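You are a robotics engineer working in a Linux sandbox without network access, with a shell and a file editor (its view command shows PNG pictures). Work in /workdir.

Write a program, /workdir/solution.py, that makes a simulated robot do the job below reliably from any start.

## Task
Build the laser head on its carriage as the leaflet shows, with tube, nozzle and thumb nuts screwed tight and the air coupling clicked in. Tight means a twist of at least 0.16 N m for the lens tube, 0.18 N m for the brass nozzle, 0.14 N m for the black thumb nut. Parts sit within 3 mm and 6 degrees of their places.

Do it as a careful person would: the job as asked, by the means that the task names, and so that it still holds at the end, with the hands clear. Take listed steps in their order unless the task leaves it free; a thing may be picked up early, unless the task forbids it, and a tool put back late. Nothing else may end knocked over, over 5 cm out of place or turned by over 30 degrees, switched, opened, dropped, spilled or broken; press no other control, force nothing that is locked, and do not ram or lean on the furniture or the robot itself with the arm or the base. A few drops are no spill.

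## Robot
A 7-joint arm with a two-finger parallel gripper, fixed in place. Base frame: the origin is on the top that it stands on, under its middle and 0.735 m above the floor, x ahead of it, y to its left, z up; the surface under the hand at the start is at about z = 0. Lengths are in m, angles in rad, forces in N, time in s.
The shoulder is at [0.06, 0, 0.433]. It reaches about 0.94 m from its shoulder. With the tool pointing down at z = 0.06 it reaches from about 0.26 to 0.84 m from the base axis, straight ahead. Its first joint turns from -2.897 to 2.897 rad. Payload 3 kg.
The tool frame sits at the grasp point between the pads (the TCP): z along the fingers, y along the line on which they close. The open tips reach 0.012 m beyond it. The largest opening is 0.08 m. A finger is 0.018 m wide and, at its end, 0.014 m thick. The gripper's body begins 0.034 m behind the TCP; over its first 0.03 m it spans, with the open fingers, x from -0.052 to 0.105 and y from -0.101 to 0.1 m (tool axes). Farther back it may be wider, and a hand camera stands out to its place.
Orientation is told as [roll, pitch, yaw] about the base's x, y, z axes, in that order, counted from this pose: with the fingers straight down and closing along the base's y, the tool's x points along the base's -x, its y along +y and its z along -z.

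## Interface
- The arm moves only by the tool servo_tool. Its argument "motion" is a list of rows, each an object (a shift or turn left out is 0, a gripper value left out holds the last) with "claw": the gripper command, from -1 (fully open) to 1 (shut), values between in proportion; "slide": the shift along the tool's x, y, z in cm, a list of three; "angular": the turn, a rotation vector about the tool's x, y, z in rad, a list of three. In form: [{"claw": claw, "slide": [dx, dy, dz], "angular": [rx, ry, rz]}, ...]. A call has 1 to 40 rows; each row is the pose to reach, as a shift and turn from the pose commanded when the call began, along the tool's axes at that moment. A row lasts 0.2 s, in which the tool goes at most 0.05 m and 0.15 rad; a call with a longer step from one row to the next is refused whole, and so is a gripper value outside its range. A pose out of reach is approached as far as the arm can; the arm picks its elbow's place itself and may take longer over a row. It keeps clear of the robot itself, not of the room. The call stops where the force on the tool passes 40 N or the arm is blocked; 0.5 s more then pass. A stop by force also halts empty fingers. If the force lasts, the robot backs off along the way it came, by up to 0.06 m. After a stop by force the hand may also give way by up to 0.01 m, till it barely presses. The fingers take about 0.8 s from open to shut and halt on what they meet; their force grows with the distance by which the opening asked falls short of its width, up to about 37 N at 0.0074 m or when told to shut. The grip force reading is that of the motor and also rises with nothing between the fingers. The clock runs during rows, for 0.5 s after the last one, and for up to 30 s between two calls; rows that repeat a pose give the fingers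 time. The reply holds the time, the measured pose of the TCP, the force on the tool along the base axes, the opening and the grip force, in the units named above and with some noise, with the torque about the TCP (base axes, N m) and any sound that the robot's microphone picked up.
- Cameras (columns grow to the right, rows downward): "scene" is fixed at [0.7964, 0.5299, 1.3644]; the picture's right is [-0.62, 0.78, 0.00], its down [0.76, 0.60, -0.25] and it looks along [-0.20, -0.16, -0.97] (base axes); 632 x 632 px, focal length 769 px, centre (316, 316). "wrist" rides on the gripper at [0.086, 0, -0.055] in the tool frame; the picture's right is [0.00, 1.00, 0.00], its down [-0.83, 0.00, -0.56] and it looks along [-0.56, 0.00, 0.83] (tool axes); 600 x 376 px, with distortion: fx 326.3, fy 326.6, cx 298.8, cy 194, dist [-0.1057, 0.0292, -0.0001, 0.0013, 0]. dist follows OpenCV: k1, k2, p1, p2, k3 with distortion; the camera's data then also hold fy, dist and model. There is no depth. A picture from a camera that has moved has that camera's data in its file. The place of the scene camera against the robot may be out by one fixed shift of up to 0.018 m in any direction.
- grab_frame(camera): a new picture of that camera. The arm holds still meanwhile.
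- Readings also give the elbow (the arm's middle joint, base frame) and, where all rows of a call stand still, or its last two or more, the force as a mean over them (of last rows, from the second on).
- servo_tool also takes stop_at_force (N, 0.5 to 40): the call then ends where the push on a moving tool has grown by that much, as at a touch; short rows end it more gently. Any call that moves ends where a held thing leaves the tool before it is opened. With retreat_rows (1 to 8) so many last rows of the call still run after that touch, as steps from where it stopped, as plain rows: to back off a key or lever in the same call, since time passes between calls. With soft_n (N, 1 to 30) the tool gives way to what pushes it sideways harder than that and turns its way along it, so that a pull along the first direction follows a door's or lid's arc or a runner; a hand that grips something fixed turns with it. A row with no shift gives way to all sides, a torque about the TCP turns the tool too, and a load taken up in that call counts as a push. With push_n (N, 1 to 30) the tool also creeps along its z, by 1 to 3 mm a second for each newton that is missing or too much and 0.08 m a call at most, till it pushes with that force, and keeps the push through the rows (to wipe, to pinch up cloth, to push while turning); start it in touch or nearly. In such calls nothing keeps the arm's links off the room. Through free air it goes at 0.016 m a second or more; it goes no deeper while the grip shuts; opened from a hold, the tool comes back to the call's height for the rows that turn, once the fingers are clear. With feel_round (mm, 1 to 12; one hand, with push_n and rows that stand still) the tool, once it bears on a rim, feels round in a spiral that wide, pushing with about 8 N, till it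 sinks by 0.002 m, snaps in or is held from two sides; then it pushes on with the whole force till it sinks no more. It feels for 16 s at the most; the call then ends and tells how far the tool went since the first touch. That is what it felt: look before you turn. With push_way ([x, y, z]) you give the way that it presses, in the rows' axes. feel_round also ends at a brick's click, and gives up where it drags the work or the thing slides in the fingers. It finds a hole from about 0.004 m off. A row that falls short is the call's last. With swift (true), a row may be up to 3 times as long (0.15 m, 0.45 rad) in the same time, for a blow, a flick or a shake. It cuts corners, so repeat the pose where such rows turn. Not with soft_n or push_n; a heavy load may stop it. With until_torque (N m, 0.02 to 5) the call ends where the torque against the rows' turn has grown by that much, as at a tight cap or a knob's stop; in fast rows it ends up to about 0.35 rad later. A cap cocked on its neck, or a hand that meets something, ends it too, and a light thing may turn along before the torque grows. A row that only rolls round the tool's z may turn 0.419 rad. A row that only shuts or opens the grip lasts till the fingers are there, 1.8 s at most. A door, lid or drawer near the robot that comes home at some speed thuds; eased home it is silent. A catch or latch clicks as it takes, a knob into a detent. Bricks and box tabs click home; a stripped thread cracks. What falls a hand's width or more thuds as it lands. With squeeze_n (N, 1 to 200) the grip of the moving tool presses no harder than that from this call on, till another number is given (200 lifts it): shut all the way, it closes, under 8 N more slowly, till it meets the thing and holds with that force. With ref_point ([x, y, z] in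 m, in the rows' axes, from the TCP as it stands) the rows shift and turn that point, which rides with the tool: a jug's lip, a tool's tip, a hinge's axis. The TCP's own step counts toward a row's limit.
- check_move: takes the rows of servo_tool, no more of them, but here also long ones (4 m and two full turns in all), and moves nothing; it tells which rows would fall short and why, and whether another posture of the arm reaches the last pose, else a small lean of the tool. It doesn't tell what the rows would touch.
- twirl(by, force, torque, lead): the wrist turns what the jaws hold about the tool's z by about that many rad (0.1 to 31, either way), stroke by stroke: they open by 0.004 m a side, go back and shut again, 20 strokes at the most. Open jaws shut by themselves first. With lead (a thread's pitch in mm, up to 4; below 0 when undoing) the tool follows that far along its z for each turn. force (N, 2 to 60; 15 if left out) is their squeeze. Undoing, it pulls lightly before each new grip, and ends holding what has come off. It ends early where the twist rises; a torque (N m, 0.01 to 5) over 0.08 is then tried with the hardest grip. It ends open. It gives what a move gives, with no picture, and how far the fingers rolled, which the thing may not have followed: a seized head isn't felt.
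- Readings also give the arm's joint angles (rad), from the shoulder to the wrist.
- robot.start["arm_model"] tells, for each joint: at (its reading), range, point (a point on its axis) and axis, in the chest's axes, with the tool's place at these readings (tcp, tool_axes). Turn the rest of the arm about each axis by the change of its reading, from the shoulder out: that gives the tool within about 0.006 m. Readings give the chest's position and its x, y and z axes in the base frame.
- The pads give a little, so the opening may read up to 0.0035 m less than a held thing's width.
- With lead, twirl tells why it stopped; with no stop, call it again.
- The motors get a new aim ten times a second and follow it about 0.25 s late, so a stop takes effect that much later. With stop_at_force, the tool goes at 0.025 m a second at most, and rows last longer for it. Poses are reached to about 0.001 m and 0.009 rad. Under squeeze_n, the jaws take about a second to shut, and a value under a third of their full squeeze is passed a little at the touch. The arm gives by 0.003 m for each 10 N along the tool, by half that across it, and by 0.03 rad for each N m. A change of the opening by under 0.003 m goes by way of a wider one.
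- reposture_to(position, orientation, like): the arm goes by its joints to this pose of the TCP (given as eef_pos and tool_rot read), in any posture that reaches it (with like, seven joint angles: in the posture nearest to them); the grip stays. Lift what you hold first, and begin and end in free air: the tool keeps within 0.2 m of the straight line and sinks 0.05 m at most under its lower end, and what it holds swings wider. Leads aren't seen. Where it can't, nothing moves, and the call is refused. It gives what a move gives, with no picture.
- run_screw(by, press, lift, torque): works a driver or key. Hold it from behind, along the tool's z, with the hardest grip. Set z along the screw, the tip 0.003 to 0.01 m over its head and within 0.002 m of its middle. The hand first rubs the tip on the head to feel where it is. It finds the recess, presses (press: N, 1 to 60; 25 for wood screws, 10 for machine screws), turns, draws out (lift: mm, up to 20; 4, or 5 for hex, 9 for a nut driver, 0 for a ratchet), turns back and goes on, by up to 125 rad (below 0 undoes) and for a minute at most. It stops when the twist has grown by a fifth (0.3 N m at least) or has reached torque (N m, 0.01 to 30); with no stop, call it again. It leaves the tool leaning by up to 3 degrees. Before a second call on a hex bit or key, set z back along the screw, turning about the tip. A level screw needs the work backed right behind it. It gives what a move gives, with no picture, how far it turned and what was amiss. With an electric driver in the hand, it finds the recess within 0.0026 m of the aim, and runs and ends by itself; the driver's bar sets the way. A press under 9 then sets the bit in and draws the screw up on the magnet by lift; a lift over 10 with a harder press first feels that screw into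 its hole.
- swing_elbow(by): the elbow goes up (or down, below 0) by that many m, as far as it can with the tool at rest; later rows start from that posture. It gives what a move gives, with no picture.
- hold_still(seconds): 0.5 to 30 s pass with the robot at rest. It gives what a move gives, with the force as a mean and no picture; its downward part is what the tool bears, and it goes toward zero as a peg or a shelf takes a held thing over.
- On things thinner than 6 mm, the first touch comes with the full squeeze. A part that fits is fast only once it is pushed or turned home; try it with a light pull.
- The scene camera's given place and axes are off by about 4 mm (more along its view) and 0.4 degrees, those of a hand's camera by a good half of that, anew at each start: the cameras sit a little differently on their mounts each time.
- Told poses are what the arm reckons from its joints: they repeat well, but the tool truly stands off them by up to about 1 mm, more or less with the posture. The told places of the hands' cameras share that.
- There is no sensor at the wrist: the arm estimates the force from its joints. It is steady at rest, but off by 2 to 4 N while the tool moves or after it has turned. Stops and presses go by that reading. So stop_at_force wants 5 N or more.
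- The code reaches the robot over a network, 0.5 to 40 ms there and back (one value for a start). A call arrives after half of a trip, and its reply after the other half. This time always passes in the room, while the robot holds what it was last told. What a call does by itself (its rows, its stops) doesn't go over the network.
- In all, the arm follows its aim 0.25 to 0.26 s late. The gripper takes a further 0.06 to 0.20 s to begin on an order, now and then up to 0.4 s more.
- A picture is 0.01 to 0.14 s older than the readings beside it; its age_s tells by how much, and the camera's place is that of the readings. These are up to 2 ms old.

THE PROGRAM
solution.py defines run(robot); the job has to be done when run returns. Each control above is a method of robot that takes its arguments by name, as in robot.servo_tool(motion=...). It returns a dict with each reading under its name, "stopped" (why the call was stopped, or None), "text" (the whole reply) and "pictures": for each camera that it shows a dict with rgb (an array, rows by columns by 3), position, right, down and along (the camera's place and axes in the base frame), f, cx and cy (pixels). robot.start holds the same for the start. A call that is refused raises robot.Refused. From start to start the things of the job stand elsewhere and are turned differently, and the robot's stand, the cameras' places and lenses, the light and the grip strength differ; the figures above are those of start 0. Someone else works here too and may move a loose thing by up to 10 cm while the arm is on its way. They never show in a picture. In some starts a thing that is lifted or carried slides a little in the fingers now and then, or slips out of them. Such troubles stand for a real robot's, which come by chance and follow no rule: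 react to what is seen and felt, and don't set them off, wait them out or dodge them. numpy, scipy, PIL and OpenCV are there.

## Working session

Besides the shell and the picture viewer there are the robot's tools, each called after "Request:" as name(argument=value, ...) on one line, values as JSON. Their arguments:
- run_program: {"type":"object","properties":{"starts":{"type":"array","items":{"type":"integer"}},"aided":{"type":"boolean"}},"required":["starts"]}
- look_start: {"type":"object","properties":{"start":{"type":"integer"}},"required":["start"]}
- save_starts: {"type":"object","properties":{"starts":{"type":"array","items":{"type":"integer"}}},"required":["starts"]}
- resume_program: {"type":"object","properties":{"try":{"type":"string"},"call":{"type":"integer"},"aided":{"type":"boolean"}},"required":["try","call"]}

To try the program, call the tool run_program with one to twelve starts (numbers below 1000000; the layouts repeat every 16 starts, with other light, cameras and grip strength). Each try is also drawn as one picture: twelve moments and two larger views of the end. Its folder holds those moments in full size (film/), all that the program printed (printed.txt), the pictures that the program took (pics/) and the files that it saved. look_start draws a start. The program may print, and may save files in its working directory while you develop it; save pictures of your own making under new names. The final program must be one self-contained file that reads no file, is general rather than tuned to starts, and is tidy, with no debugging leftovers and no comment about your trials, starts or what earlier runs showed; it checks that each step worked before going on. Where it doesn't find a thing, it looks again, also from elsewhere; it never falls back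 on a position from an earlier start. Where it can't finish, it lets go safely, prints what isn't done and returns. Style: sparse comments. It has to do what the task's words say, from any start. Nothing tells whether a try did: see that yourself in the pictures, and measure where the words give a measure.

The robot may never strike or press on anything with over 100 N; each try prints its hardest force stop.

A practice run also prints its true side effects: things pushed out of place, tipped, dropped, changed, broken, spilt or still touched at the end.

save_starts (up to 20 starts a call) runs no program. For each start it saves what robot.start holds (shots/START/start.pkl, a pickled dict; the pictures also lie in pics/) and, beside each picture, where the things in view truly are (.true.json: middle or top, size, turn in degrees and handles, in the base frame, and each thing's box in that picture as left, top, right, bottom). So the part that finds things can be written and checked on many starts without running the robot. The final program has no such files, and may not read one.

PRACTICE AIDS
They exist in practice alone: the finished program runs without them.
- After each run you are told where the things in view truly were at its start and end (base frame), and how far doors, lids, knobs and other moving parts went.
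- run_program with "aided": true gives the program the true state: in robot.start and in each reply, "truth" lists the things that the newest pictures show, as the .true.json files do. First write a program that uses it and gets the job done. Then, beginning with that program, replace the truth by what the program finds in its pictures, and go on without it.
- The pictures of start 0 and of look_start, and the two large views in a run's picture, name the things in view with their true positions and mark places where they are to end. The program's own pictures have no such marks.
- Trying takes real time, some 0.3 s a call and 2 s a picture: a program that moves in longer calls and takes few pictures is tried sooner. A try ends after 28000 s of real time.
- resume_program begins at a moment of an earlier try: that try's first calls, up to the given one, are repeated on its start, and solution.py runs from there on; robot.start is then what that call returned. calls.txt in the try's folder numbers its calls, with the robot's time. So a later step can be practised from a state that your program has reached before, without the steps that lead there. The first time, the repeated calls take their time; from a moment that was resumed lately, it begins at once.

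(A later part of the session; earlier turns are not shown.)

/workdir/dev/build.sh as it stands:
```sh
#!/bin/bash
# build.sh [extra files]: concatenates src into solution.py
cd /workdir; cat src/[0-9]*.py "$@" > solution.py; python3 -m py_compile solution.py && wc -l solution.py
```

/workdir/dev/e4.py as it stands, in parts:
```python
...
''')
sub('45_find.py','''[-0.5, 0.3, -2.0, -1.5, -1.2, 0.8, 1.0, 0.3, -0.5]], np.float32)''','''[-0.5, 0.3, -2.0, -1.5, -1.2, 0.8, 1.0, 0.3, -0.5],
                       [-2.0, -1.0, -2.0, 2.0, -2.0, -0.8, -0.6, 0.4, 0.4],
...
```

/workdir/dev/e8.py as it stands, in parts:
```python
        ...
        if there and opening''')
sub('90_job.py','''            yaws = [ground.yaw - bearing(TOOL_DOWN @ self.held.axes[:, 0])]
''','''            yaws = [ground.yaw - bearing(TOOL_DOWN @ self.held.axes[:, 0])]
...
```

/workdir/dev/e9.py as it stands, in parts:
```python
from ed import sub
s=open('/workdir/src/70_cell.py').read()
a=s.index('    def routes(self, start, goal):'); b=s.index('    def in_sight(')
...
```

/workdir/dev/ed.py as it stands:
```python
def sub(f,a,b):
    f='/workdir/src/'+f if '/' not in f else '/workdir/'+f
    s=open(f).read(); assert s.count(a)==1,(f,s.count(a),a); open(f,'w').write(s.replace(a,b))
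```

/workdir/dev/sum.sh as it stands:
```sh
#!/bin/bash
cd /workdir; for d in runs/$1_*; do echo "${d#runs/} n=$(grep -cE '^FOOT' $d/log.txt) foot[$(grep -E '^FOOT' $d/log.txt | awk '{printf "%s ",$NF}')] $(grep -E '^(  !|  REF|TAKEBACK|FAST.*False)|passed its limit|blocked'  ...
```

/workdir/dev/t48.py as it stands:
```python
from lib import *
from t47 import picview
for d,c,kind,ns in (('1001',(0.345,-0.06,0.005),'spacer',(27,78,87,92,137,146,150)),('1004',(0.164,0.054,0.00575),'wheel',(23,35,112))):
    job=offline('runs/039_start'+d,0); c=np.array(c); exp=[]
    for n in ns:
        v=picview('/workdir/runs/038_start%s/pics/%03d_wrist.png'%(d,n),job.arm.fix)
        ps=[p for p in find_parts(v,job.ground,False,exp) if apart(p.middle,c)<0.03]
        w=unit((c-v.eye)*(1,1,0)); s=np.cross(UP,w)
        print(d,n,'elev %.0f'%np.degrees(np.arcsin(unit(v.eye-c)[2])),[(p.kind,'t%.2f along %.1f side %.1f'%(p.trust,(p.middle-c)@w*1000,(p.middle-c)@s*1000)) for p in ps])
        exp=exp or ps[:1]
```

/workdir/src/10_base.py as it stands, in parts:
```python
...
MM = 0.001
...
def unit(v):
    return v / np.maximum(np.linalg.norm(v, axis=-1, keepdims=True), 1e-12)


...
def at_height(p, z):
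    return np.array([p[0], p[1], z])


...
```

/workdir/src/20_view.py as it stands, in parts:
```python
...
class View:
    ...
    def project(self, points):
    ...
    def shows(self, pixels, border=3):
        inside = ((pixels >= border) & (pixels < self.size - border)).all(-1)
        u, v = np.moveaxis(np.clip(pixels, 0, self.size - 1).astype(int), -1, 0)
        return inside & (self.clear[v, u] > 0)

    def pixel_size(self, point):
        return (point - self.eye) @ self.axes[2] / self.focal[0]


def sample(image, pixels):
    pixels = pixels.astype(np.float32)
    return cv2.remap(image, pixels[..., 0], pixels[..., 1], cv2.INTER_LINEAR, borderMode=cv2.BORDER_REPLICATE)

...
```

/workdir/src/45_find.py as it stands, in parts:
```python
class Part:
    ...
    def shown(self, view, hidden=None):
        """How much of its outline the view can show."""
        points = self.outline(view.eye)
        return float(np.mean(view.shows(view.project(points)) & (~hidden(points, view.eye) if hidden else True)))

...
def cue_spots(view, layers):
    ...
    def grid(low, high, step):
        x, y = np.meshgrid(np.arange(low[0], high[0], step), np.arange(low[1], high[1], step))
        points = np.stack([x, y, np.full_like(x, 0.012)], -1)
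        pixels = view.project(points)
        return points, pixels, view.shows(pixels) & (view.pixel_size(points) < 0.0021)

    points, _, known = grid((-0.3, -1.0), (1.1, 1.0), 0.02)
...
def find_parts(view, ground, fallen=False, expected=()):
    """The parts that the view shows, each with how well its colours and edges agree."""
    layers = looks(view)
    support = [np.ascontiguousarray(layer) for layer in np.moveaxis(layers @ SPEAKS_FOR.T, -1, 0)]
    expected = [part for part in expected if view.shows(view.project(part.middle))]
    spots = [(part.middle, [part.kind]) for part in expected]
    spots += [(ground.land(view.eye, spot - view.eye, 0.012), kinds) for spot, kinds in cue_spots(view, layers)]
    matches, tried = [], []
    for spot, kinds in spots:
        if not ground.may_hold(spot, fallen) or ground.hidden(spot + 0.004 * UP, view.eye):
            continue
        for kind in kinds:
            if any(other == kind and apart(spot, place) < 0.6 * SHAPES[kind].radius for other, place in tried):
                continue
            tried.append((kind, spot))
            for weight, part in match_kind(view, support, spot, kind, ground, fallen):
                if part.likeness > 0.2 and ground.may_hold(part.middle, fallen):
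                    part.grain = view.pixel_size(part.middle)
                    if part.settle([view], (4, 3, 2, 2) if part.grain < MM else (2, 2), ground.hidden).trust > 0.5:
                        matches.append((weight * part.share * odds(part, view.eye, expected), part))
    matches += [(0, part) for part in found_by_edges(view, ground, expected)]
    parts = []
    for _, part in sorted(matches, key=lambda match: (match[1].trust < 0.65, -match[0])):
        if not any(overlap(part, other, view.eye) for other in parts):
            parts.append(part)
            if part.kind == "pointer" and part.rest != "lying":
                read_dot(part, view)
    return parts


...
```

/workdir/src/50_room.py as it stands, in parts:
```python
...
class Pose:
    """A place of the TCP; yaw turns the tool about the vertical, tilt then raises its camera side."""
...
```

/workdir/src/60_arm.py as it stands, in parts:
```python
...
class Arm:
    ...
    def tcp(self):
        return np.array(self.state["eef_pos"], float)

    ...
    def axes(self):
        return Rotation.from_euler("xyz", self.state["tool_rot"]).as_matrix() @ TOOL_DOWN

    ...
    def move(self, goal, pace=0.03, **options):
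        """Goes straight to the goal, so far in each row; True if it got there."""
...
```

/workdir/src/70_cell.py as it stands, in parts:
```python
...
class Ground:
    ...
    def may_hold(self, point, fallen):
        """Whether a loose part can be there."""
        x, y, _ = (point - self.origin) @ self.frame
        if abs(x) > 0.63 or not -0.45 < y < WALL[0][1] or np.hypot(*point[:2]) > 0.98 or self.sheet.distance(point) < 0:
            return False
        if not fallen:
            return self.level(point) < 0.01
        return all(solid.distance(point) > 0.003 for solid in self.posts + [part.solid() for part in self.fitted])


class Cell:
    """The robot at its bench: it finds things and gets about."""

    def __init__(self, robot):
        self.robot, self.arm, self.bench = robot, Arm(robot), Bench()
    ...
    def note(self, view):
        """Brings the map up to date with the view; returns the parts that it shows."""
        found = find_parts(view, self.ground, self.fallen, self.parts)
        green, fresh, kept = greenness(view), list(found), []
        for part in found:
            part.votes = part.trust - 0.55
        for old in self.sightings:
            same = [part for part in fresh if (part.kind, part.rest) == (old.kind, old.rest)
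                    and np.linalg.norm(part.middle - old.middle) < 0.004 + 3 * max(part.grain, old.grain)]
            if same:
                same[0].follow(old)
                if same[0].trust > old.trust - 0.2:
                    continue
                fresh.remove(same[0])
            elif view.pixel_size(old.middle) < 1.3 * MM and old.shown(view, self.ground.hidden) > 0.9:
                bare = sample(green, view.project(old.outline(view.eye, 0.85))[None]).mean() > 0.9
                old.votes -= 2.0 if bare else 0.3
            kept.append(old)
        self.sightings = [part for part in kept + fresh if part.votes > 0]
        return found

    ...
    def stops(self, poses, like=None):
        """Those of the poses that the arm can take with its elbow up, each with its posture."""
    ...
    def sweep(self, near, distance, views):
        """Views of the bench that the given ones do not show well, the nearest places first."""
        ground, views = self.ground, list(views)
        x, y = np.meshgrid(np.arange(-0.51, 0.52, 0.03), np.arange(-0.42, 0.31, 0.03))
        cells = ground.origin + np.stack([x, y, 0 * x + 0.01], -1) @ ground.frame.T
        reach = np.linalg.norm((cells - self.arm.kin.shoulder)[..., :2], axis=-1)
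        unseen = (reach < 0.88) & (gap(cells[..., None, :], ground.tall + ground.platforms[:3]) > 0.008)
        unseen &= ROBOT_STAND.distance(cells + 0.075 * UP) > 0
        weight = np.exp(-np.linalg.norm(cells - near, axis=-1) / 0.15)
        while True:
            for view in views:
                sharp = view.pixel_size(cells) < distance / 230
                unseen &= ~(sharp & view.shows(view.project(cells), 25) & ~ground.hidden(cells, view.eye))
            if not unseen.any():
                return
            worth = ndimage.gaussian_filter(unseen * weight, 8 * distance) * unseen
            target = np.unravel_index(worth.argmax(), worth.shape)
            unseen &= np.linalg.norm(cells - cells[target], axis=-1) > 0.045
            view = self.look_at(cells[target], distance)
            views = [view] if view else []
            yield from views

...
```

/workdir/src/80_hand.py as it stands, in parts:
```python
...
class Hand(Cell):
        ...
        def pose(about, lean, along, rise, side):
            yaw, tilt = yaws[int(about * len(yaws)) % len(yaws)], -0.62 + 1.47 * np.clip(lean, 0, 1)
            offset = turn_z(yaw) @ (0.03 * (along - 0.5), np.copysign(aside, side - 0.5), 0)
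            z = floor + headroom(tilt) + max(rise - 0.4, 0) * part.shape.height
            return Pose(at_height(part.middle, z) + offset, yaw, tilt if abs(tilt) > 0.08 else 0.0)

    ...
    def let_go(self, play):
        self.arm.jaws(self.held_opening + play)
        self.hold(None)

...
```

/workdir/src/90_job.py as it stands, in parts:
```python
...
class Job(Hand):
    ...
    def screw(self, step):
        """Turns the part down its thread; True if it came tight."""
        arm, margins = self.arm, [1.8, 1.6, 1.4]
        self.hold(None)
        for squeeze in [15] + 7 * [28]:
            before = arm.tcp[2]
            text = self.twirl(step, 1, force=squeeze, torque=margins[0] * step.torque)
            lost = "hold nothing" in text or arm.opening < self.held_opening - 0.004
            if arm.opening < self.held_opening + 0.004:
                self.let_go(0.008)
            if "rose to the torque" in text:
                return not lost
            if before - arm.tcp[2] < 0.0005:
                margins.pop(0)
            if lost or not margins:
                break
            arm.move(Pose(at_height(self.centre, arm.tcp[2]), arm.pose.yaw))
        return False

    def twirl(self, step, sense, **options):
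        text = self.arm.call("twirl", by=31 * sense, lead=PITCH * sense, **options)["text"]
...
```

```bash
cd /workdir/dev; cat > p1.py <<'EOF'
from ed import sub
sub('20_view.py','''    def pixel_size(self, point):
        return (point - self.eye) @ self.axes[2] / self.focal[0]
''','''    def pixel_size(self, point):
        return (point - self.eye) @ self.axes[2] / self.focal[0]

    def overlooks(self, points):
        """Whether the line of sight is steep enough to tell where on the bench the points are."""
        return unit(self.eye - points)[..., 2] > 0.26
''')
sub('45_find.py','''    expected = [part for part in expected if view.shows(view.project(part.middle))]
''','''    expected = [part for part in expected if view.shows(view.project(part.middle)) and view.overlooks(part.middle)]
''')
sub('45_find.py','''                if part.likeness > 0.2 and ground.may_hold(part.middle, fallen):
''','''                if part.likeness > 0.2 and ground.may_hold(part.middle, fallen) and view.overlooks(part.middle):
''')
sub('45_find.py','''        return points, pixels, view.shows(pixels) & (view.pixel_size(points) < 0.0021)
''','''        return points, pixels, view.shows(pixels) & (view.pixel_size(points) < 0.0021) & view.overlooks(points)
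''')
sub('70_cell.py','''            elif view.pixel_size(old.middle) < 1.3 * MM and old.shown(view, self.ground.hidden) > 0.9:
''','''            elif (view.pixel_size(old.middle) < 1.3 * MM and view.overlooks(old.middle)
                  and old.shown(view, self.ground.hidden) > 0.9):
''')
sub('70_cell.py','''                sharp = view.pixel_size(cells) < distance / 230
''','''                sharp = (view.pixel_size(cells) < distance / 230) & view.overlooks(cells)
''')
sub('90_job.py','''            if arm.opening < self.held_opening + 0.004:
                self.let_go(0.008)
            if "rose to the torque" in text:
''','''            if abs(arm.opening - self.held_opening - 0.008) > 0.003:
                self.let_go(0.008)
            self.ease_wrist()
            if "rose to the torque" in text:
''')
sub('90_job.py','''                break
            arm.move(Pose(at_height(self.centre, arm.tcp[2]), arm.pose.yaw))
        return False
''','''                break
        return False

    def ease_wrist(self):
        """Centres the open fingers on the part and turns them till the last joint is off its stops."""
        arm = self.arm
        angle = arm.state["joint angles"][6]
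        excess = angle - np.clip(angle, *arm.kin.limits[6] + (0.6, -0.6))
        arm.move(Pose(at_height(self.centre, arm.tcp[2]), arm.pose.yaw + excess))
''')
EOF
python p1.py; rm p1.py; grep -n "def unit" -A3 ../src/10_base.py; python t48.py; cd ../runs; grep -h "twirl" 042*/log.txt | sed -E 's/.*force.: ([0-9]+).* o ([0-9.]+) .* q \[(.*)\] \[(.*)/\1 \2 \3 \4/' | cut -c1-130 | sed -n 1,26p
```

```text
19:def unit(v):
20-    return v / np.maximum(np.linalg.norm(v, axis=-1, keepdims=True), 1e-12)
21-
22-
1001 27 elev 76 [('spacer', 't0.88 along -0.2 side 1.1')]
1001 78 elev 21 [('spacer', 't0.79 along -1.4 side 0.1'), ('spacer', 't0.54 along 26.8 side -0.2')]
1001 87 elev 20 [('spacer', 't0.81 along -2.1 side 0.1')]
1001 92 elev 61 [('spacer', 't0.91 along -1.0 side 0.3')]
1001 137 elev 61 [('spacer', 't0.84 along -0.9 side 0.6')]
1001 146 elev 51 [('spacer', 't0.84 along -1.2 side -0.0')]
1001 150 elev 38 [('spacer', 't0.90 along -1.3 side -0.3')]
1004 23 elev 28 [('wheel', 't0.67 along 0.6 side 0.9')]
1004 35 elev 68 [('wheel', 't1.02 along -1.8 side 0.2')]
1004 112 elev 20 [('wheel', 't1.15 along -1.7 side 0.8')]
15 0.036 0.7, -0.3, 2.3, 0.8, 0.3, 1.9 'fingers rolled: 20.595', 'strokes: 7']
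28 0.0358 0.7, -0.3, 2.3, 0.8, 0.3, 2.0 'fingers rolled: 15.708', 'strokes: 6']
28 0.0358 0.6, 0.1, 2.4, -0.3, 0.1, -0.1 'fingers rolled: 5.323', 'strokes: 6', 'stopped: the twist at the wrist rose to the torqu
15 0.0365 0.6, -0.2, 2.5, 1.1, 0.1, 1.9 'fingers rolled: 20.769', 'strokes: 7']
28 0.0362 0.6, -0.2, 2.5, 1.1, 0.1, 1.9 'fingers rolled: 15.708', 'strokes: 6']
28 0.037 0.5, 0.0, 2.6, 0.0, 0.0, 0.1 'fingers rolled: 3.578', 'strokes: 4', 'stopped: the twist at the wrist rose to the torque a
15 0.0456 0.6, -0.3, 2.4, 0.9, 0.2, 1.9 'fingers rolled: 20.595', 'strokes: 7']
28 0.0446 0.5, 0.0, 2.5, -0.1, 0.1, -0.0 'fingers rolled: 4.538', 'strokes: 4', 'stopped: the twist at the wrist rose to the torqu
15 0.0533 0.5, -0.4, 2.5, 0.8, 0.3, 2.0 'fingers rolled: 20.595', 'strokes: 7']
28 0.0523 0.5, -0.0, 2.5, 0.1, 0.1, 0.3 'fingers rolled: 4.992', 'strokes: 4', 'stopped: the twist at the wrist rose to the torque
15 0.036 0.8, -0.4, 2.1, 0.8, 0.4, 2.0 'fingers rolled: 20.595', 'strokes: 7']
28 0.0358 0.7, -0.4, 2.1, 0.7, 0.4, 1.9 'fingers rolled: 15.533', 'strokes: 6']
28 0.0358 0.7, 0.1, 2.2, -0.1, 0.3, -0.2 'fingers rolled: 1.518', 'strokes: 3', 'stopped: the twist at the wrist rose to the torqu
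15 0.036 0.7, -0.4, 2.3, 0.9, 0.3, 1.9 'fingers rolled: 20.595', 'strokes: 7']
28 0.0358 0.7, -0.3, 2.3, 0.9, 0.3, 1.9 'fingers rolled: 15.708', 'strokes: 6']
28 0.036 0.6, -0.1, 2.4, 0.4, 0.2, 0.6 'fingers rolled: 1.117', 'strokes: 3', 'stopped: the twist at the wrist rose to the torque 
15 0.0446 0.6, -0.4, 2.3, 0.9, 0.3, 1.9 'fingers rolled: 20.595', 'strokes: 7']
28 0.0446 0.6, -0.0, 2.4, 0.0, 0.2, -0.1 'fingers rolled: 4.538', 'strokes: 4', 'stopped: the twist at the wrist rose to the torqu
15 0.0518 0.6, -0.5, 2.3, 0.8, 0.4, 2.0 'fingers rolled: 20.595', 'strokes: 7']
28 0.0516 0.5, 0.1, 2.4, -0.2, 0.2, -0.5 'fingers rolled: 6.807', 'strokes: 5', 'stopped: the twist at the wrist rose to the torqu
15 0.0363 0.8, -0.4, 2.0, 0.7, 0.5, 1.9 'fingers rolled: 20.769', 'strokes: 7']
28 0.0355 0.8, -0.4, 2.0, 0.6, 0.5, 2.0 'fingers rolled: 15.708', 'strokes: 6']
28 0.0359 0.8, 0.2, 2.0, -0.3, 0.4, -0.5 'fingers rolled: 3.159', 'strokes: 4', 'stopped: the twist at the wrist rose to the torqu
15 0.037 0.7, -0.4, 2.2, 0.8, 0.3, 2.0 'fingers rolled: 20.769', 'strokes: 7']
28 0.0355 0.7, -0.3, 2.2, 0.8, 0.3, 2.0 'fingers rolled: 15.708', 'strokes: 6']
28 0.0363 0.7, -0.1, 2.3, 0.2, 0.2, 0.7 'fingers rolled: 1.134', 'strokes: 3', 'stopped: the twist at the wrist rose to the torque
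```

```bash
cd /workdir; grep -n "ease_wrist\|overlooks" src/*.py | cut -c1-150; sed -n '/def screw/,/def click/p' src/90_job.py
```

```text
src/20_view.py:63:    def overlooks(self, points):
src/45_find.py:159:        return points, pixels, view.shows(pixels) & (view.pixel_size(points) < 0.0021) & view.overlooks(points)
src/45_find.py:226:    expected = [part for part in expected if view.shows(view.project(part.middle)) and view.overlooks(part.middle)]
src/45_find.py:238:                if part.likeness > 0.2 and ground.may_hold(part.middle, fallen) and view.overlooks(part.middle):
src/70_cell.py:123:            elif (view.pixel_size(old.middle) < 1.3 * MM and view.overlooks(old.middle)
src/70_cell.py:296:                sharp = (view.pixel_size(cells) < distance / 230) & view.overlooks(cells)
src/90_job.py:82:            self.ease_wrist()
src/90_job.py:91:    def ease_wrist(self):
    def screw(self, step):
        """Turns the part down its thread; True if it came tight."""
        arm, margins = self.arm, [1.8, 1.6, 1.4]
        self.hold(None)
        for squeeze in [15] + 7 * [28]:
            before = arm.tcp[2]
            text = self.twirl(step, 1, force=squeeze, torque=margins[0] * step.torque)
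            lost = "hold nothing" in text or arm.opening < self.held_opening - 0.004
            if abs(arm.opening - self.held_opening - 0.008) > 0.003:
                self.let_go(0.008)
            self.ease_wrist()
            if "rose to the torque" in text:
                return not lost
            if before - arm.tcp[2] < 0.0005:
                margins.pop(0)
            if lost or not margins:
                break
        return False

    def ease_wrist(self):
        """Centres the open fingers on the part and turns them till the last joint is off its stops."""
        arm = self.arm
        angle = arm.state["joint angles"][6]
        excess = angle - np.clip(angle, *arm.kin.limits[6] + (0.6, -0.6))
        arm.move(Pose(at_height(self.centre, arm.tcp[2]), arm.pose.yaw + excess))

    def twirl(self, step, sense, **options):
        text = self.arm.call("twirl", by=31 * sense, lead=PITCH * sense, **options)["text"]
        self.arm.resync()
        return text

    def click(self, step):
```

```bash
cd /workdir; awk 'length>120{print FILENAME": "FNR}' src/*.py; dev/build.sh; cp solution.py bak/clean_0150.py; dev/build.sh dev/dbg.py dev/main.py
```

```text
2034 solution.py
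2114 solution.py
```

Request:
run_program(starts=[1033,1020,1021,1018,1019,1012,1013,1014])

```text
start 1033: the program ran to its end; ended at 1043 s after 342 calls; force stops 0; side effects: none; picture: runs/043_start1033/film.png
truly, at the start (base frame, m): blue mirror slide middle [0.49, 0.593, 0.018], turned -31.0 degrees; red dot pointer middle [0.454, 0.241, 0.017], turned -132.0 degrees; mounted lens middle [0.599, 0.526, 0.008], turned -92.0 degrees; red seal ring middle [0.585, 0.33, 0.004], turned -11.0 degrees; steel spacer middle [0.2, 0.101, 0.005], turned -36.0 degrees; white guide wheel middle [0.278, 0.234, 0.006], turned -121.0 degrees; steel spacer middle [0.345, -0.06, 0.005], turned 142.0 degrees; white guide wheel middle [0.212, 0.388, 0.006], turned -57.0 degrees; air coupling middle [0.54, 0.37, 0.015], turned -45.0 degrees; lens tube middle [0.359, 0.472, 0.018], turned 125.0 degrees; brass nozzle middle [0.444, 0.442, 0.021], turned 9.0 degrees; black thumb nut middle [0.115, 0.396, 0.007], turned -115.0 degrees; black thumb nut middle [0.333, 0.387, 0.007], turned -147.0 degrees
truly, at the end (base frame, m): blue mirror slide middle [0.434, 0.307, 0.06], turned -135.0 degrees; red dot pointer middle [0.381, 0.236, 0.059], turned -128.0 degrees; white guide wheel middle [0.388, 0.345, 0.05], turned -76.0 degrees; white guide wheel middle [0.333, 0.292, 0.05], turned -74.0 degrees; air coupling middle [0.363, 0.254, 0.065], turned -45.0 degrees; lens tube middle [0.403, 0.276, 0.078], turned -110.0 degrees; brass nozzle middle [0.403, 0.276, 0.11], turned 24.0 degrees; black thumb nut middle [0.334, 0.291, 0.062], turned 7.0 degrees; black thumb nut middle [0.387, 0.345, 0.062], turned -158.0 degrees; leaflet middle [0.552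, 0.088, 0.133], turned -135.0 degrees

start 1020: the program ran to its end; ended at 242 s after 211 calls; force stops 0; side effects: none; picture: runs/043_start1020/film.png
truly, at the start (base frame, m): blue mirror slide middle [0.677, 0.273, 0.018], turned -9.0 degrees; red dot pointer middle [0.401, 0.072, 0.017], turned 113.0 degrees; mounted lens middle [0.592, 0.161, 0.008], turned -19.0 degrees; red seal ring middle [0.721, 0.131, 0.004], turned -68.0 degrees; steel spacer middle [0.576, 0.243, 0.005], turned -168.0 degrees; white guide wheel middle [0.164, 0.054, 0.006], turned 85.0 degrees; steel spacer middle [0.563, 0.29, 0.005], turned 179.0 degrees; white guide wheel middle [0.398, 0.291, 0.006], turned 72.0 degrees; air coupling middle [0.249, 0.195, 0.015], turned 87.0 degrees; lens tube middle [0.462, 0.066, 0.018], turned 100.0 degrees; brass nozzle middle [0.364, 0.206, 0.021], turned 102.0 degrees; black thumb nut middle [0.204, 0.253, 0.007], turned -6.0 degrees; black thumb nut middle [0.366, 0.133, 0.007], turned -17.0 degrees; drilled block middle [0.26, 0.09, 0.008], turned 180.0 degrees
truly, at the end (base frame, m): blue mirror slide middle [0.677, 0.273, 0.018], turned -9.0 degrees; mounted lens middle [0.592, 0.161, 0.008], turned -19.0 degrees; red seal ring middle [0.721, 0.131, 0.004], turned -68.0 degrees; steel spacer middle [0.576, 0.243, 0.005], turned -168.0 degrees; white guide wheel middle [0.164, 0.054, 0.006], turned 85.0 degrees; steel spacer middle [0.563, 0.29, 0.005], turned 179.0 degrees; white guide wheel middle [0.398, 0.291, 0.006], turned 72.0 degrees; air coupling middle [0.249, 0.195, 0.015], turned 87.0 degrees; brass nozzle middle [0.364, 0.206, 0.021], turned 102.0 degrees; black thumb nut middle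 [0.204, 0.253, 0.007], turned -6.0 degrees; leaflet middle [0.477, -0.091, 0.133], turned 174.0 degrees; drilled block middle [0.26, 0.09, 0.008], turned 180.0 degrees
Stopped: the spacer could not be picked up. Not fitted: left spacer, right spacer, left wheel, right wheel, left thumb nut, right thumb nut, air coupling, pointer, mirror slide, lens tube, lens, seal ring, nozzle.

start 1021: the program ran to its end; ended at 1078 s after 326 calls; force stops 0; side effects: none; picture: runs/043_start1021/film.png
truly, at the start (base frame, m): blue mirror slide middle [0.676, -0.455, 0.018], turned 102.0 degrees; red dot pointer middle [0.316, -0.433, 0.017], turned -164.0 degrees; mounted lens middle [0.719, -0.329, 0.008], turned -98.0 degrees; red seal ring middle [0.599, -0.447, 0.004], turned -166.0 degrees; steel spacer middle [0.287, -0.06, 0.005], turned -41.0 degrees; white guide wheel middle [0.369, -0.135, 0.006], turned 104.0 degrees; steel spacer middle [0.286, -0.234, 0.005], turned -22.0 degrees; white guide wheel middle [0.588, -0.326, 0.006], turned 123.0 degrees; air coupling middle [0.499, -0.214, 0.015], turned 107.0 degrees; lens tube middle [0.779, -0.258, 0.018], turned -180.0 degrees; brass nozzle middle [0.618, -0.508, 0.021], turned 44.0 degrees; black thumb nut middle [0.096, -0.158, 0.007], turned -158.0 degrees; black thumb nut middle [0.458, 0.036, 0.007], turned -92.0 degrees; leaflet middle [0.158, -0.457, 0.133], turned 134.0 degrees; drilled block middle [0.177, -0.191, 0.008], turned 135.0 degrees
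truly, at the end (base frame, m): blue mirror slide middle [0.413, -0.328, 0.06], turned 135.0 degrees; red dot pointer middle [0.342, -0.275, 0.059], turned -149.0 degrees; white guide wheel middle [0.451, -0.282, 0.05], turned 144.0 degrees; white guide wheel middle [0.398, -0.227, 0.05], turned 124.0 degrees; air coupling middle [0.361, -0.256, 0.065], turned 98.0 degrees; lens tube middle [0.382, -0.297, 0.078], turned -62.0 degrees; brass nozzle middle [0.382, -0.297, 0.11], turned 130.0 degrees; black thumb nut middle [0.397, -0.228, 0.062], turned 15.0 degrees; black thumb nut middle [0.451, -0.281, 0.062], turned -53.0 degrees; leaflet middle [0.158, -0.457, 0.133], turned 134.0 degrees; drilled block middle [0.177, -0.191, 0.008], turned 135.0 degrees

start 1018: the program ran to its end; ended at 1093 s after 359 calls; force stops 0; side effects: none; picture: runs/043_start1018/film.png
truly, at the start (base frame, m): blue mirror slide middle [0.481, 0.682, 0.018], turned 21.0 degrees; red dot pointer middle [0.292, 0.372, 0.017], turned 68.0 degrees; mounted lens middle [0.271, 0.74, 0.008], turned -120.0 degrees; red seal ring middle [0.133, 0.735, 0.004], turned -91.0 degrees; steel spacer middle [0.214, 0.127, 0.005], turned 100.0 degrees; white guide wheel middle [0.219, 0.324, 0.006], turned 7.0 degrees; steel spacer middle [0.075, 0.397, 0.005], turned -129.0 degrees; white guide wheel middle [0.08, 0.492, 0.006], turned 177.0 degrees; air coupling middle [0.212, 0.52, 0.015], turned -168.0 degrees; lens tube middle [0.186, 0.558, 0.018], turned 59.0 degrees; brass nozzle middle [0.421, 0.588, 0.021], turned -179.0 degrees; black thumb nut middle [0.222, 0.437, 0.007], turned 138.0 degrees; black thumb nut middle [0.285, 0.236, 0.007], turned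 -174.0 degrees; leaflet middle [0.57, 0.421, 0.133], turned -94.0 degrees; drilled block middle [0.41, 0.31, 0.008], turned -90.0 degrees
truly, at the end (base frame, m): blue mirror slide middle [0.34, 0.574, 0.06], turned -90.0 degrees; red dot pointer middle [0.353, 0.486, 0.059], turned 76.0 degrees; white guide wheel middle [0.28, 0.568, 0.05], turned 1.0 degrees; white guide wheel middle [0.28, 0.492, 0.05], turned 159.0 degrees; air coupling middle [0.327, 0.486, 0.065], turned 19.0 degrees; lens tube middle [0.34, 0.53, 0.078], turned -95.0 degrees; brass nozzle middle [0.34, 0.53, 0.11], turned -7.0 degrees; black thumb nut middle [0.28, 0.568, 0.062], turned 133.0 degrees; black thumb nut middle [0.28, 0.492, 0.062], turned -113.0 degrees; leaflet middle [0.57, 0.421, 0.133], turned -94.0 degrees; drilled block middle [0.41, 0.31, 0.008], turned -90.0 degrees

start 1019: the program ran to its end; ended at 1068 s after 328 calls; force stops 0; side effects: none; picture: runs/043_start1019/film.png
truly, at the start (base frame, m): blue mirror slide middle [0.621, 0.473, 0.018], turned -53.0 degrees; red dot pointer middle [0.18, -0.043, 0.017], turned 70.0 degrees; mounted lens middle [0.495, 0.405, 0.008], turned 49.0 degrees; red seal ring middle [0.593, 0.515, 0.004], turned -44.0 degrees; steel spacer middle [0.172, 0.142, 0.005], turned 21.0 degrees; white guide wheel middle [0.297, 0.211, 0.006], turned 19.0 degrees; steel spacer middle [0.226, 0.367, 0.005], turned -68.0 degrees; white guide wheel middle [0.339, 0.317, 0.006], turned -23.0 degrees; air coupling middle [0.489, 0.079, 0.015], turned -44.0 degrees; lens tube middle [0.59, 0.186, 0.018], turned 128.0 degrees; brass nozzle middle [0.366, 0.409, 0.021], turned 166.0 degrees; black thumb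 nut middle [0.414, 0.095, 0.007], turned 84.0 degrees; black thumb nut middle [0.253, 0.163, 0.007], turned 33.0 degrees
truly, at the end (base frame, m): blue mirror slide middle [0.505, 0.236, 0.06], turned -135.0 degrees; red dot pointer middle [0.452, 0.165, 0.059], turned 69.0 degrees; white guide wheel middle [0.458, 0.274, 0.05], turned 16.0 degrees; white guide wheel middle [0.404, 0.221, 0.05], turned -38.0 degrees; air coupling middle [0.434, 0.183, 0.065], turned -24.0 degrees; lens tube middle [0.474, 0.205, 0.078], turned 169.0 degrees; brass nozzle middle [0.474, 0.205, 0.11], turned -149.0 degrees; black thumb nut middle [0.458, 0.274, 0.062], turned 60.0 degrees; black thumb nut middle [0.404, 0.221, 0.062], turned 69.0 degrees; leaflet middle [0.609, -0.024, 0.133], turned -133.0 degrees; drilled block middle [0.368, 0.0, 0.008], turned -135.0 degrees

start 1012: the program ran to its end; ended at 1231 s after 325 calls; force stops 0; side effects: none; picture: runs/043_start1012/film.png
truly, at the start (base frame, m): blue mirror slide middle [0.342, 0.242, 0.018], turned 141.0 degrees; red dot pointer middle [0.299, 0.221, 0.017], turned -26.0 degrees; mounted lens middle [0.783, 0.095, 0.008], turned 45.0 degrees; red seal ring middle [0.691, 0.248, 0.004], turned 167.0 degrees; steel spacer middle [0.573, 0.322, 0.005], turned -20.0 degrees; white guide wheel middle [0.274, 0.17, 0.006], turned -123.0 degrees; steel spacer middle [0.182, 0.262, 0.005], turned -82.0 degrees; white guide wheel middle [0.341, 0.369, 0.006], turned 159.0 degrees; air coupling middle [0.333, 0.191, 0.015], turned -60.0 degrees; lens tube middle [0.586, 0.119, 0.018], turned 24.0 degrees; brass nozzle middle [0.825, 0.347, 0.021], turned -57.0 degrees; black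 thumb nut middle [0.436, 0.393, 0.007], turned -140.0 degrees; black thumb nut middle [0.255, 0.262, 0.007], turned -18.0 degrees; leaflet middle [0.44, -0.085, 0.133], turned -179.0 degrees; drilled block middle [0.26, 0.09, 0.008], turned 180.0 degrees
truly, at the end (base frame, m): blue mirror slide middle [0.524, 0.16, 0.06], turned 180.0 degrees; red dot pointer middle [0.436, 0.147, 0.059], turned -24.0 degrees; white guide wheel middle [0.518, 0.22, 0.05], turned 140.0 degrees; white guide wheel middle [0.442, 0.22, 0.05], turned 135.0 degrees; air coupling middle [0.436, 0.173, 0.065], turned -68.0 degrees; lens tube middle [0.48, 0.16, 0.078], turned 73.0 degrees; brass nozzle middle [0.48, 0.16, 0.11], turned -53.0 degrees; black thumb nut middle [0.518, 0.22, 0.062], turned -92.0 degrees; black thumb nut middle [0.442, 0.22, 0.062], turned 61.0 degrees; leaflet middle [0.44, -0.085, 0.133], turned -179.0 degrees; drilled block middle [0.26, 0.09, 0.008], turned 180.0 degrees

start 1013: the program ran to its end; ended at 993 s after 300 calls; force stops 0; side effects: none; picture: runs/043_start1013/film.png
truly, at the start (base frame, m): blue mirror slide middle [0.469, 0.36, 0.018], turned 21.0 degrees; red dot pointer middle [0.547, 0.246, 0.017], turned -35.0 degrees; mounted lens middle [0.348, 0.107, 0.008], turned 3.0 degrees; red seal ring middle [0.117, 0.352, 0.004], turned 106.0 degrees; steel spacer middle [0.462, 0.467, 0.005], turned -132.0 degrees; white guide wheel middle [0.746, 0.215, 0.006], turned -83.0 degrees; steel spacer middle [0.523, 0.197, 0.005], turned 78.0 degrees; white guide wheel middle [0.665, 0.163, 0.006], turned 45.0 degrees; air coupling middle [0.635, 0.327, 0.015], turned -23.0 degrees; lens tube middle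 [0.252, 0.221, 0.018], turned 87.0 degrees; brass nozzle middle [0.353, 0.205, 0.021], turned -41.0 degrees; black thumb nut middle [0.534, 0.342, 0.007], turned -117.0 degrees; black thumb nut middle [0.688, 0.358, 0.007], turned 144.0 degrees; drilled block middle [0.59, 0.41, 0.008], turned 0.0 degrees; leaflet middle [0.36, 0.602, 0.133], turned -1.0 degrees
truly, at the end (base frame, m): blue mirror slide middle [0.326, 0.341, 0.06], turned -1.0 degrees; red dot pointer middle [0.414, 0.353, 0.059], turned -9.0 degrees; steel spacer middle [0.408, 0.28, 0.039], turned -140.0 degrees; white guide wheel middle [0.408, 0.28, 0.05], turned -66.0 degrees; steel spacer middle [0.332, 0.28, 0.039], turned 102.0 degrees; white guide wheel middle [0.332, 0.28, 0.05], turned 72.0 degrees; air coupling middle [0.414, 0.327, 0.065], turned -8.0 degrees; lens tube middle [0.37, 0.34, 0.078], turned -76.0 degrees; brass nozzle middle [0.37, 0.34, 0.11], turned 30.0 degrees; black thumb nut middle [0.332, 0.28, 0.062], turned 4.0 degrees; black thumb nut middle [0.408, 0.28, 0.062], turned -103.0 degrees; leaflet middle [0.36, 0.602, 0.133], turned -1.0 degrees; drilled block middle [0.59, 0.41, 0.008], turned 0.0 degrees

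start 1014: the program ran to its end; ended at 1086 s after 340 calls; force stops 0; side effects: none; picture: runs/043_start1014/film.png
truly, at the start (base frame, m): blue mirror slide middle [0.741, 0.232, 0.018], turned -168.0 degrees; red dot pointer middle [0.425, -0.065, 0.017], turned 24.0 degrees; mounted lens middle [0.63, 0.025, 0.008], turned 125.0 degrees; red seal ring middle [0.644, 0.385, 0.004], turned -105.0 degrees; steel spacer middle [0.451, -0.041, 0.005], turned -80.0 degrees; white guide wheel middle [0.371, -0.033, 0.006], turned -162.0 degrees; steel spacer middle [0.297, 0.057, 0.005], turned 170.0 degrees; white guide wheel middle [0.576, -0.052, 0.006], turned -106.0 degrees; air coupling middle [0.246, -0.078, 0.015], turned -13.0 degrees; lens tube middle [0.358, 0.267, 0.018], turned 79.0 degrees; brass nozzle middle [0.49, 0.214, 0.021], turned -155.0 degrees; black thumb nut middle [0.398, 0.038, 0.007], turned 79.0 degrees; black thumb nut middle [0.206, -0.18, 0.007], turned -174.0 degrees
truly, at the end (base frame, m): blue mirror slide middle [0.576, 0.095, 0.06], turned -136.0 degrees; red dot pointer middle [0.523, 0.024, 0.059], turned 34.0 degrees; white guide wheel middle [0.529, 0.133, 0.05], turned -143.0 degrees; white guide wheel middle [0.475, 0.079, 0.05], turned -79.0 degrees; air coupling middle [0.504, 0.042, 0.065], turned 17.0 degrees; lens tube middle [0.544, 0.064, 0.078], turned -176.0 degrees; brass nozzle middle [0.544, 0.064, 0.11], turned 154.0 degrees; black thumb nut middle [0.529, 0.133, 0.062], turned 167.0 degrees; black thumb nut middle [0.475, 0.079, 0.062], turned -17.0 degrees; leaflet middle [0.734, -0.12, 0.133], turned -132.0 degrees
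```

```bash
cd /workdir; dev/sum.sh 043 200; grep -c leant runs/043_*/log.txt | grep -v ":0"; cd runs; sed -n '/^MAP/,$p' 043_start1020/log.txt | sed 's/, /,/g' | cut -c1-330 | head -48
```

```text
043_start1012 n=13 foot[-0.2 -0.1 -0.9 -0.5 0.2 0.0 0.3 -0.1 -0.2 0.0 -0.2 0.1 -0.5 ]  puts=1  call 15
043_start1013 n=13 foot[0.3 0.2 -0.2 -0.2 0.5 0.6 0.2 0.2 0.1 0.4 0.6 0.5 0.1 ]   ! travel Trouble a move ended early (stopped in |  ! check_fingers Dropped the slide left the finge|  ! insert Dropped the slide left the fingers| puts=0  call 13
043_start1014 n=13 foot[0.7 0.7 0.3 0.2 0.9 1.0 0.9 0.7 0.6 0.8 0.8 0.9 0.6 ]   ! travel Trouble a move ended early (the held th|  ! check_fingers Dropped the spacer left the fing|  ! insert Dropped the spacer left the fingers| puts=3  call 12
043_start1018 n=13 foot[0.6 0.4 -0.2 0.1 0.6 0.8 0.6 0.5 0.5 0.7 0.9 0.9 0.5 ]  puts=5  call 16
043_start1019 n=13 foot[0.3 0.3 -0.4 -0.4 0.3 0.3 0.5 0.2 0.3 0.6 0.2 0.6 0.2 ]   ! travel Trouble a move ended early (stopped in |  ! check_fingers Dropped the spacer left the fing|  ! insert Dropped the spacer left the fingers| puts=2  call 22
043_start1020 n=0 foot[]   ! pick Trouble the spacer could not be picked up|  ! pick Trouble the spacer could not be picked up|  ! pick Trouble the spacer could not be picked up|  ! pick Trouble the spacer could not be picked puts=0  call 28
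043_start1021 n=13 foot[0.2 0.3 -0.2 -0.2 0.3 0.1 1.5 -0.0 0.2 0.5 0.4 0.4 -0.0 ]  puts=2  call 20
043_start1033 n=13 foot[0.3 0.2 -0.3 -0.4 0.5 0.6 0.8 0.3 0.4 0.6 0.5 0.5 -0.2 ]   ! travel Trouble a move ended early (the held th|  ! check_fingers Dropped the spacer left the fing|  ! put_down Dropped the spacer left the fingers|  ! travel Trouble a move ended early (stopped in puts=3  call 21
MAP [0.4798 0.1867 0.    ] 180.01920131698307 [ 0.0007 -0.0004  0.0011  0.0037 -0.0035  0.0008] True tube(0.462 0.067 t1.11 v1.50) wheel(0.398 0.292 t1.20 v1.50) spacer(0.565 0.292 t1.06 v1.50) nozzle(0.364 0.207 t1.17 v1.50) pointer(0.401 0.072 t1.27 v1.50) ring(0.721 0.130 t1.04 v1.50) lens(0.592 0.161 t0.97 v1.50) nut(0.203 0
STEP left spacer call 28
  grip spacer [0.5775 0.2442 0.0137] upright tw -25 tilt 0.00 open 0.028 then 0.00
  #29 servo 1  68.2 [0.302,-0.0389,0.2962] [-0.003,0.548,0.552] F [-2.3,0.7,0.6] o 0.0276 0.0 q [-0.4,0.0,2.9,-0.3,1.2,-0.4] 
  #30 repos 0  70.1 [0.5772,0.2441,0.3321] [0.0,0.0,-0.002] F [-1.5,-1.2,0.4] o 0.0276 0.0 q [0.2,0.0,2.1,-0.0,0.9,0.4] 
  #31 servo 11  73.6 [0.5774,0.2435,0.0684] [0.002,-0.002,-0.002] F [-0.1,-2.4,0.4] o 0.0276 0.0 q [0.7,0.0,2.0,-0.0,0.3,0.4] 
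  #32 picture wrist left spacer
  saw lens(0.592 0.161 t1.12 v1.50) ring(0.720 0.132 t0.95 v1.50) spacer(0.563 0.291 t0.97 v1.50) spacer(0.576 0.244 t0.80 v1.50)
  grip spacer [0.5775 0.2442 0.0137] upright tw -25 tilt 0.00 open 0.028 then 0.00
  #33 repos 0  75.8 [0.5769,0.2442,0.0682] [0.002,-0.002,-0.002] F [-0.2,-1.4,-0.8] o 0.0276 0.0 q [0.7,0.0,2.0,-0.0,0.3,0.4] 
  #34 picture wrist left spacer
  saw lens(0.592 0.161 t1.12 v1.50) ring(0.720 0.132 t0.90 v1.50) spacer(0.563 0.291 t0.98 v1.50) spacer(0.576 0.243 t0.76 v1.50)
  grip spacer [0.5775 0.2442 0.0137] upright tw -25 tilt 0.00 open 0.028 then 0.00
  #35 repos 0  77.8 [0.5769,0.2442,0.0683] [0.002,-0.002,-0.002] F [-0.1,-1.4,-0.2] o 0.0276 0.0 q [0.7,0.0,2.0,-0.0,0.3,0.4] 
  #36 picture wrist left spacer
  saw lens(0.592 0.161 t1.15 v1.50) ring(0.720 0.132 t0.93 v1.50) spacer(0.563 0.291 t0.99 v1.50) spacer(0.576 0.243 t0.78 v1.50)
  grip spacer [0.5775 0.2442 0.0137] upright tw -25 tilt 0.00 open 0.028 then 0.00
  #37 repos 0  79.8 [0.5769,0.2442,0.0683] [0.002,-0.002,-0.002] F [-0.4,-1.4,-0.7] o 0.0276 0.0 q [0.7,0.0,2.0,-0.0,0.3,0.4] 
  #38 picture wrist left spacer
  saw lens(0.592 0.161 t1.12 v1.50) ring(0.720 0.132 t0.93 v1.50) spacer(0.563 0.291 t1.03 v1.50) spacer(0.576 0.243 t0.78 v1.50)
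  grip spacer [0.5775 0.2442 0.0137] upright tw -25 tilt 0.00 open 0.028 then 0.00
  #39 repos 0  81.5 [0.5769,0.2442,0.0683] [0.002,-0.002,-0.002] F [-0.9,-1.5,-1.3] o 0.0276 0.0 q [0.7,0.0,2.0,-0.0,0.3,0.4] 
  #40 picture wrist left spacer
  saw lens(0.592 0.161 t1.14 v1.50) ring(0.720 0.132 t0.95 v1.50) spacer(0.563 0.291 t1.00 v1.50) spacer(0.576 0.243 t0.75 v1.50)
  grip spacer [0.5775 0.2442 0.0137] upright tw -25 tilt 0.00 open 0.028 then 0.00
  #41 repos 0  83.2 [0.5769,0.2442,0.0683] [0.002,-0.002,-0.002] F [-1.1,-2.0,-0.6] o 0.0276 0.0 q [0.7,0.0,2.0,-0.0,0.3,0.4] 
  #42 picture wrist left spacer
  saw lens(0.592 0.161 t1.10 v1.50) ring(0.720 0.132 t0.90 v1.50) spacer(0.563 0.291 t1.01 v1.50) spacer(0.576 0.243 t0.78 v1.50)
  grip spacer [0.5775 0.2442 0.0137] upright tw -25 tilt 0.00 open 0.028 then 0.00
  #43 repos 0  84.9 [0.5769,0.2442,0.0683] [0.002,-0.002,-0.002] F [-0.7,-1.7,-0.4] o 0.0276 0.1 q [0.7,0.0,2.0,-0.0,0.3,0.4] 
  #44 picture wrist left spacer
  saw lens(0.592 0.161 t1.08 v1.50) ring(0.720 0.132 t0.90 v1.50) spacer(0.563 0.291 t0.98 v1.50) spacer(0.576 0.243 t0.79 v1.50)
  grip spacer [0.5775 0.2442 0.0137] upright tw -25 tilt 0.00 open 0.028 then 0.00
  #45 repos 0  86.7 [0.5769,0.2442,0.0683] [0.002,-0.002,-0.002] F [-0.7,-2.1,-0.6] o 0.0276 0.1 q [0.7,0.0,2.0,-0.0,0.3,0.4] 
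  #46 picture wrist left spacer
  saw lens(0.592 0.161 t1.11 v1.50) ring(0.720 0.132 t0.95 v1.50) spacer(0.563 0.291 t1.02 v1.50) spacer(0.576 0.243 t0.79 v1.50)
  grip spacer [0.5775 0.2442 0.0137] upright tw -25 tilt 0.00 open 0.028 then 0.00
  #47 repos 0  88.3 [0.5769,0.2442,0.0683] [0.002,-0.002,-0.002] F [-0.6,-1.9,-0.3] o 0.0276 0.1 q [0.7,0.0,2.0,-0.0,0.3,0.4] 
  #48 picture wrist left spacer
  saw lens(0.592 0.161 t1.10 v1.50) ring(0.720 0.132 t0.97 v1.50) spacer(0.563 0.291 t0.97 v1.50) spacer(0.576 0.244 t0.82 v1.50)
  grip spacer [0.5775 0.2442 0.0137] upright tw -25 tilt 0.00 open 0.028 then 0.00
  #49 repos 0  90.2 [0.5769,0.2442,0.0683] [0.002,-0.002,-0.002] F [-0.4,-2.0,-0.7] o 0.0276 0.0 q [0.7,0.0,2.0,-0.0,0.3,0.4] 
  #50 picture wrist left spacer
  saw lens(0.592 0.161 t1.11 v1.50) ring(0.720 0.132 t0.97 v1.50) spacer(0.563 0.291 t1.01 v1.50) spacer(0.576 0.243 t0.75 v1.50)
  ! pick Trouble the spacer could not be picked up
  grip spacer [0.5775 0.2442 0.0137] upright tw -25 tilt 0.00 open 0.028 then 0.00
  #51 repos 0  92.0 [0.5769,0.2442,0.0683] [0.002,-0.002,-0.002] F [-0.7,-1.9,-0.8] o 0.0276 0.1 q [0.7,0.0,2.0,-0.0,0.3,0.4] 
  #52 picture wrist left spacer
```

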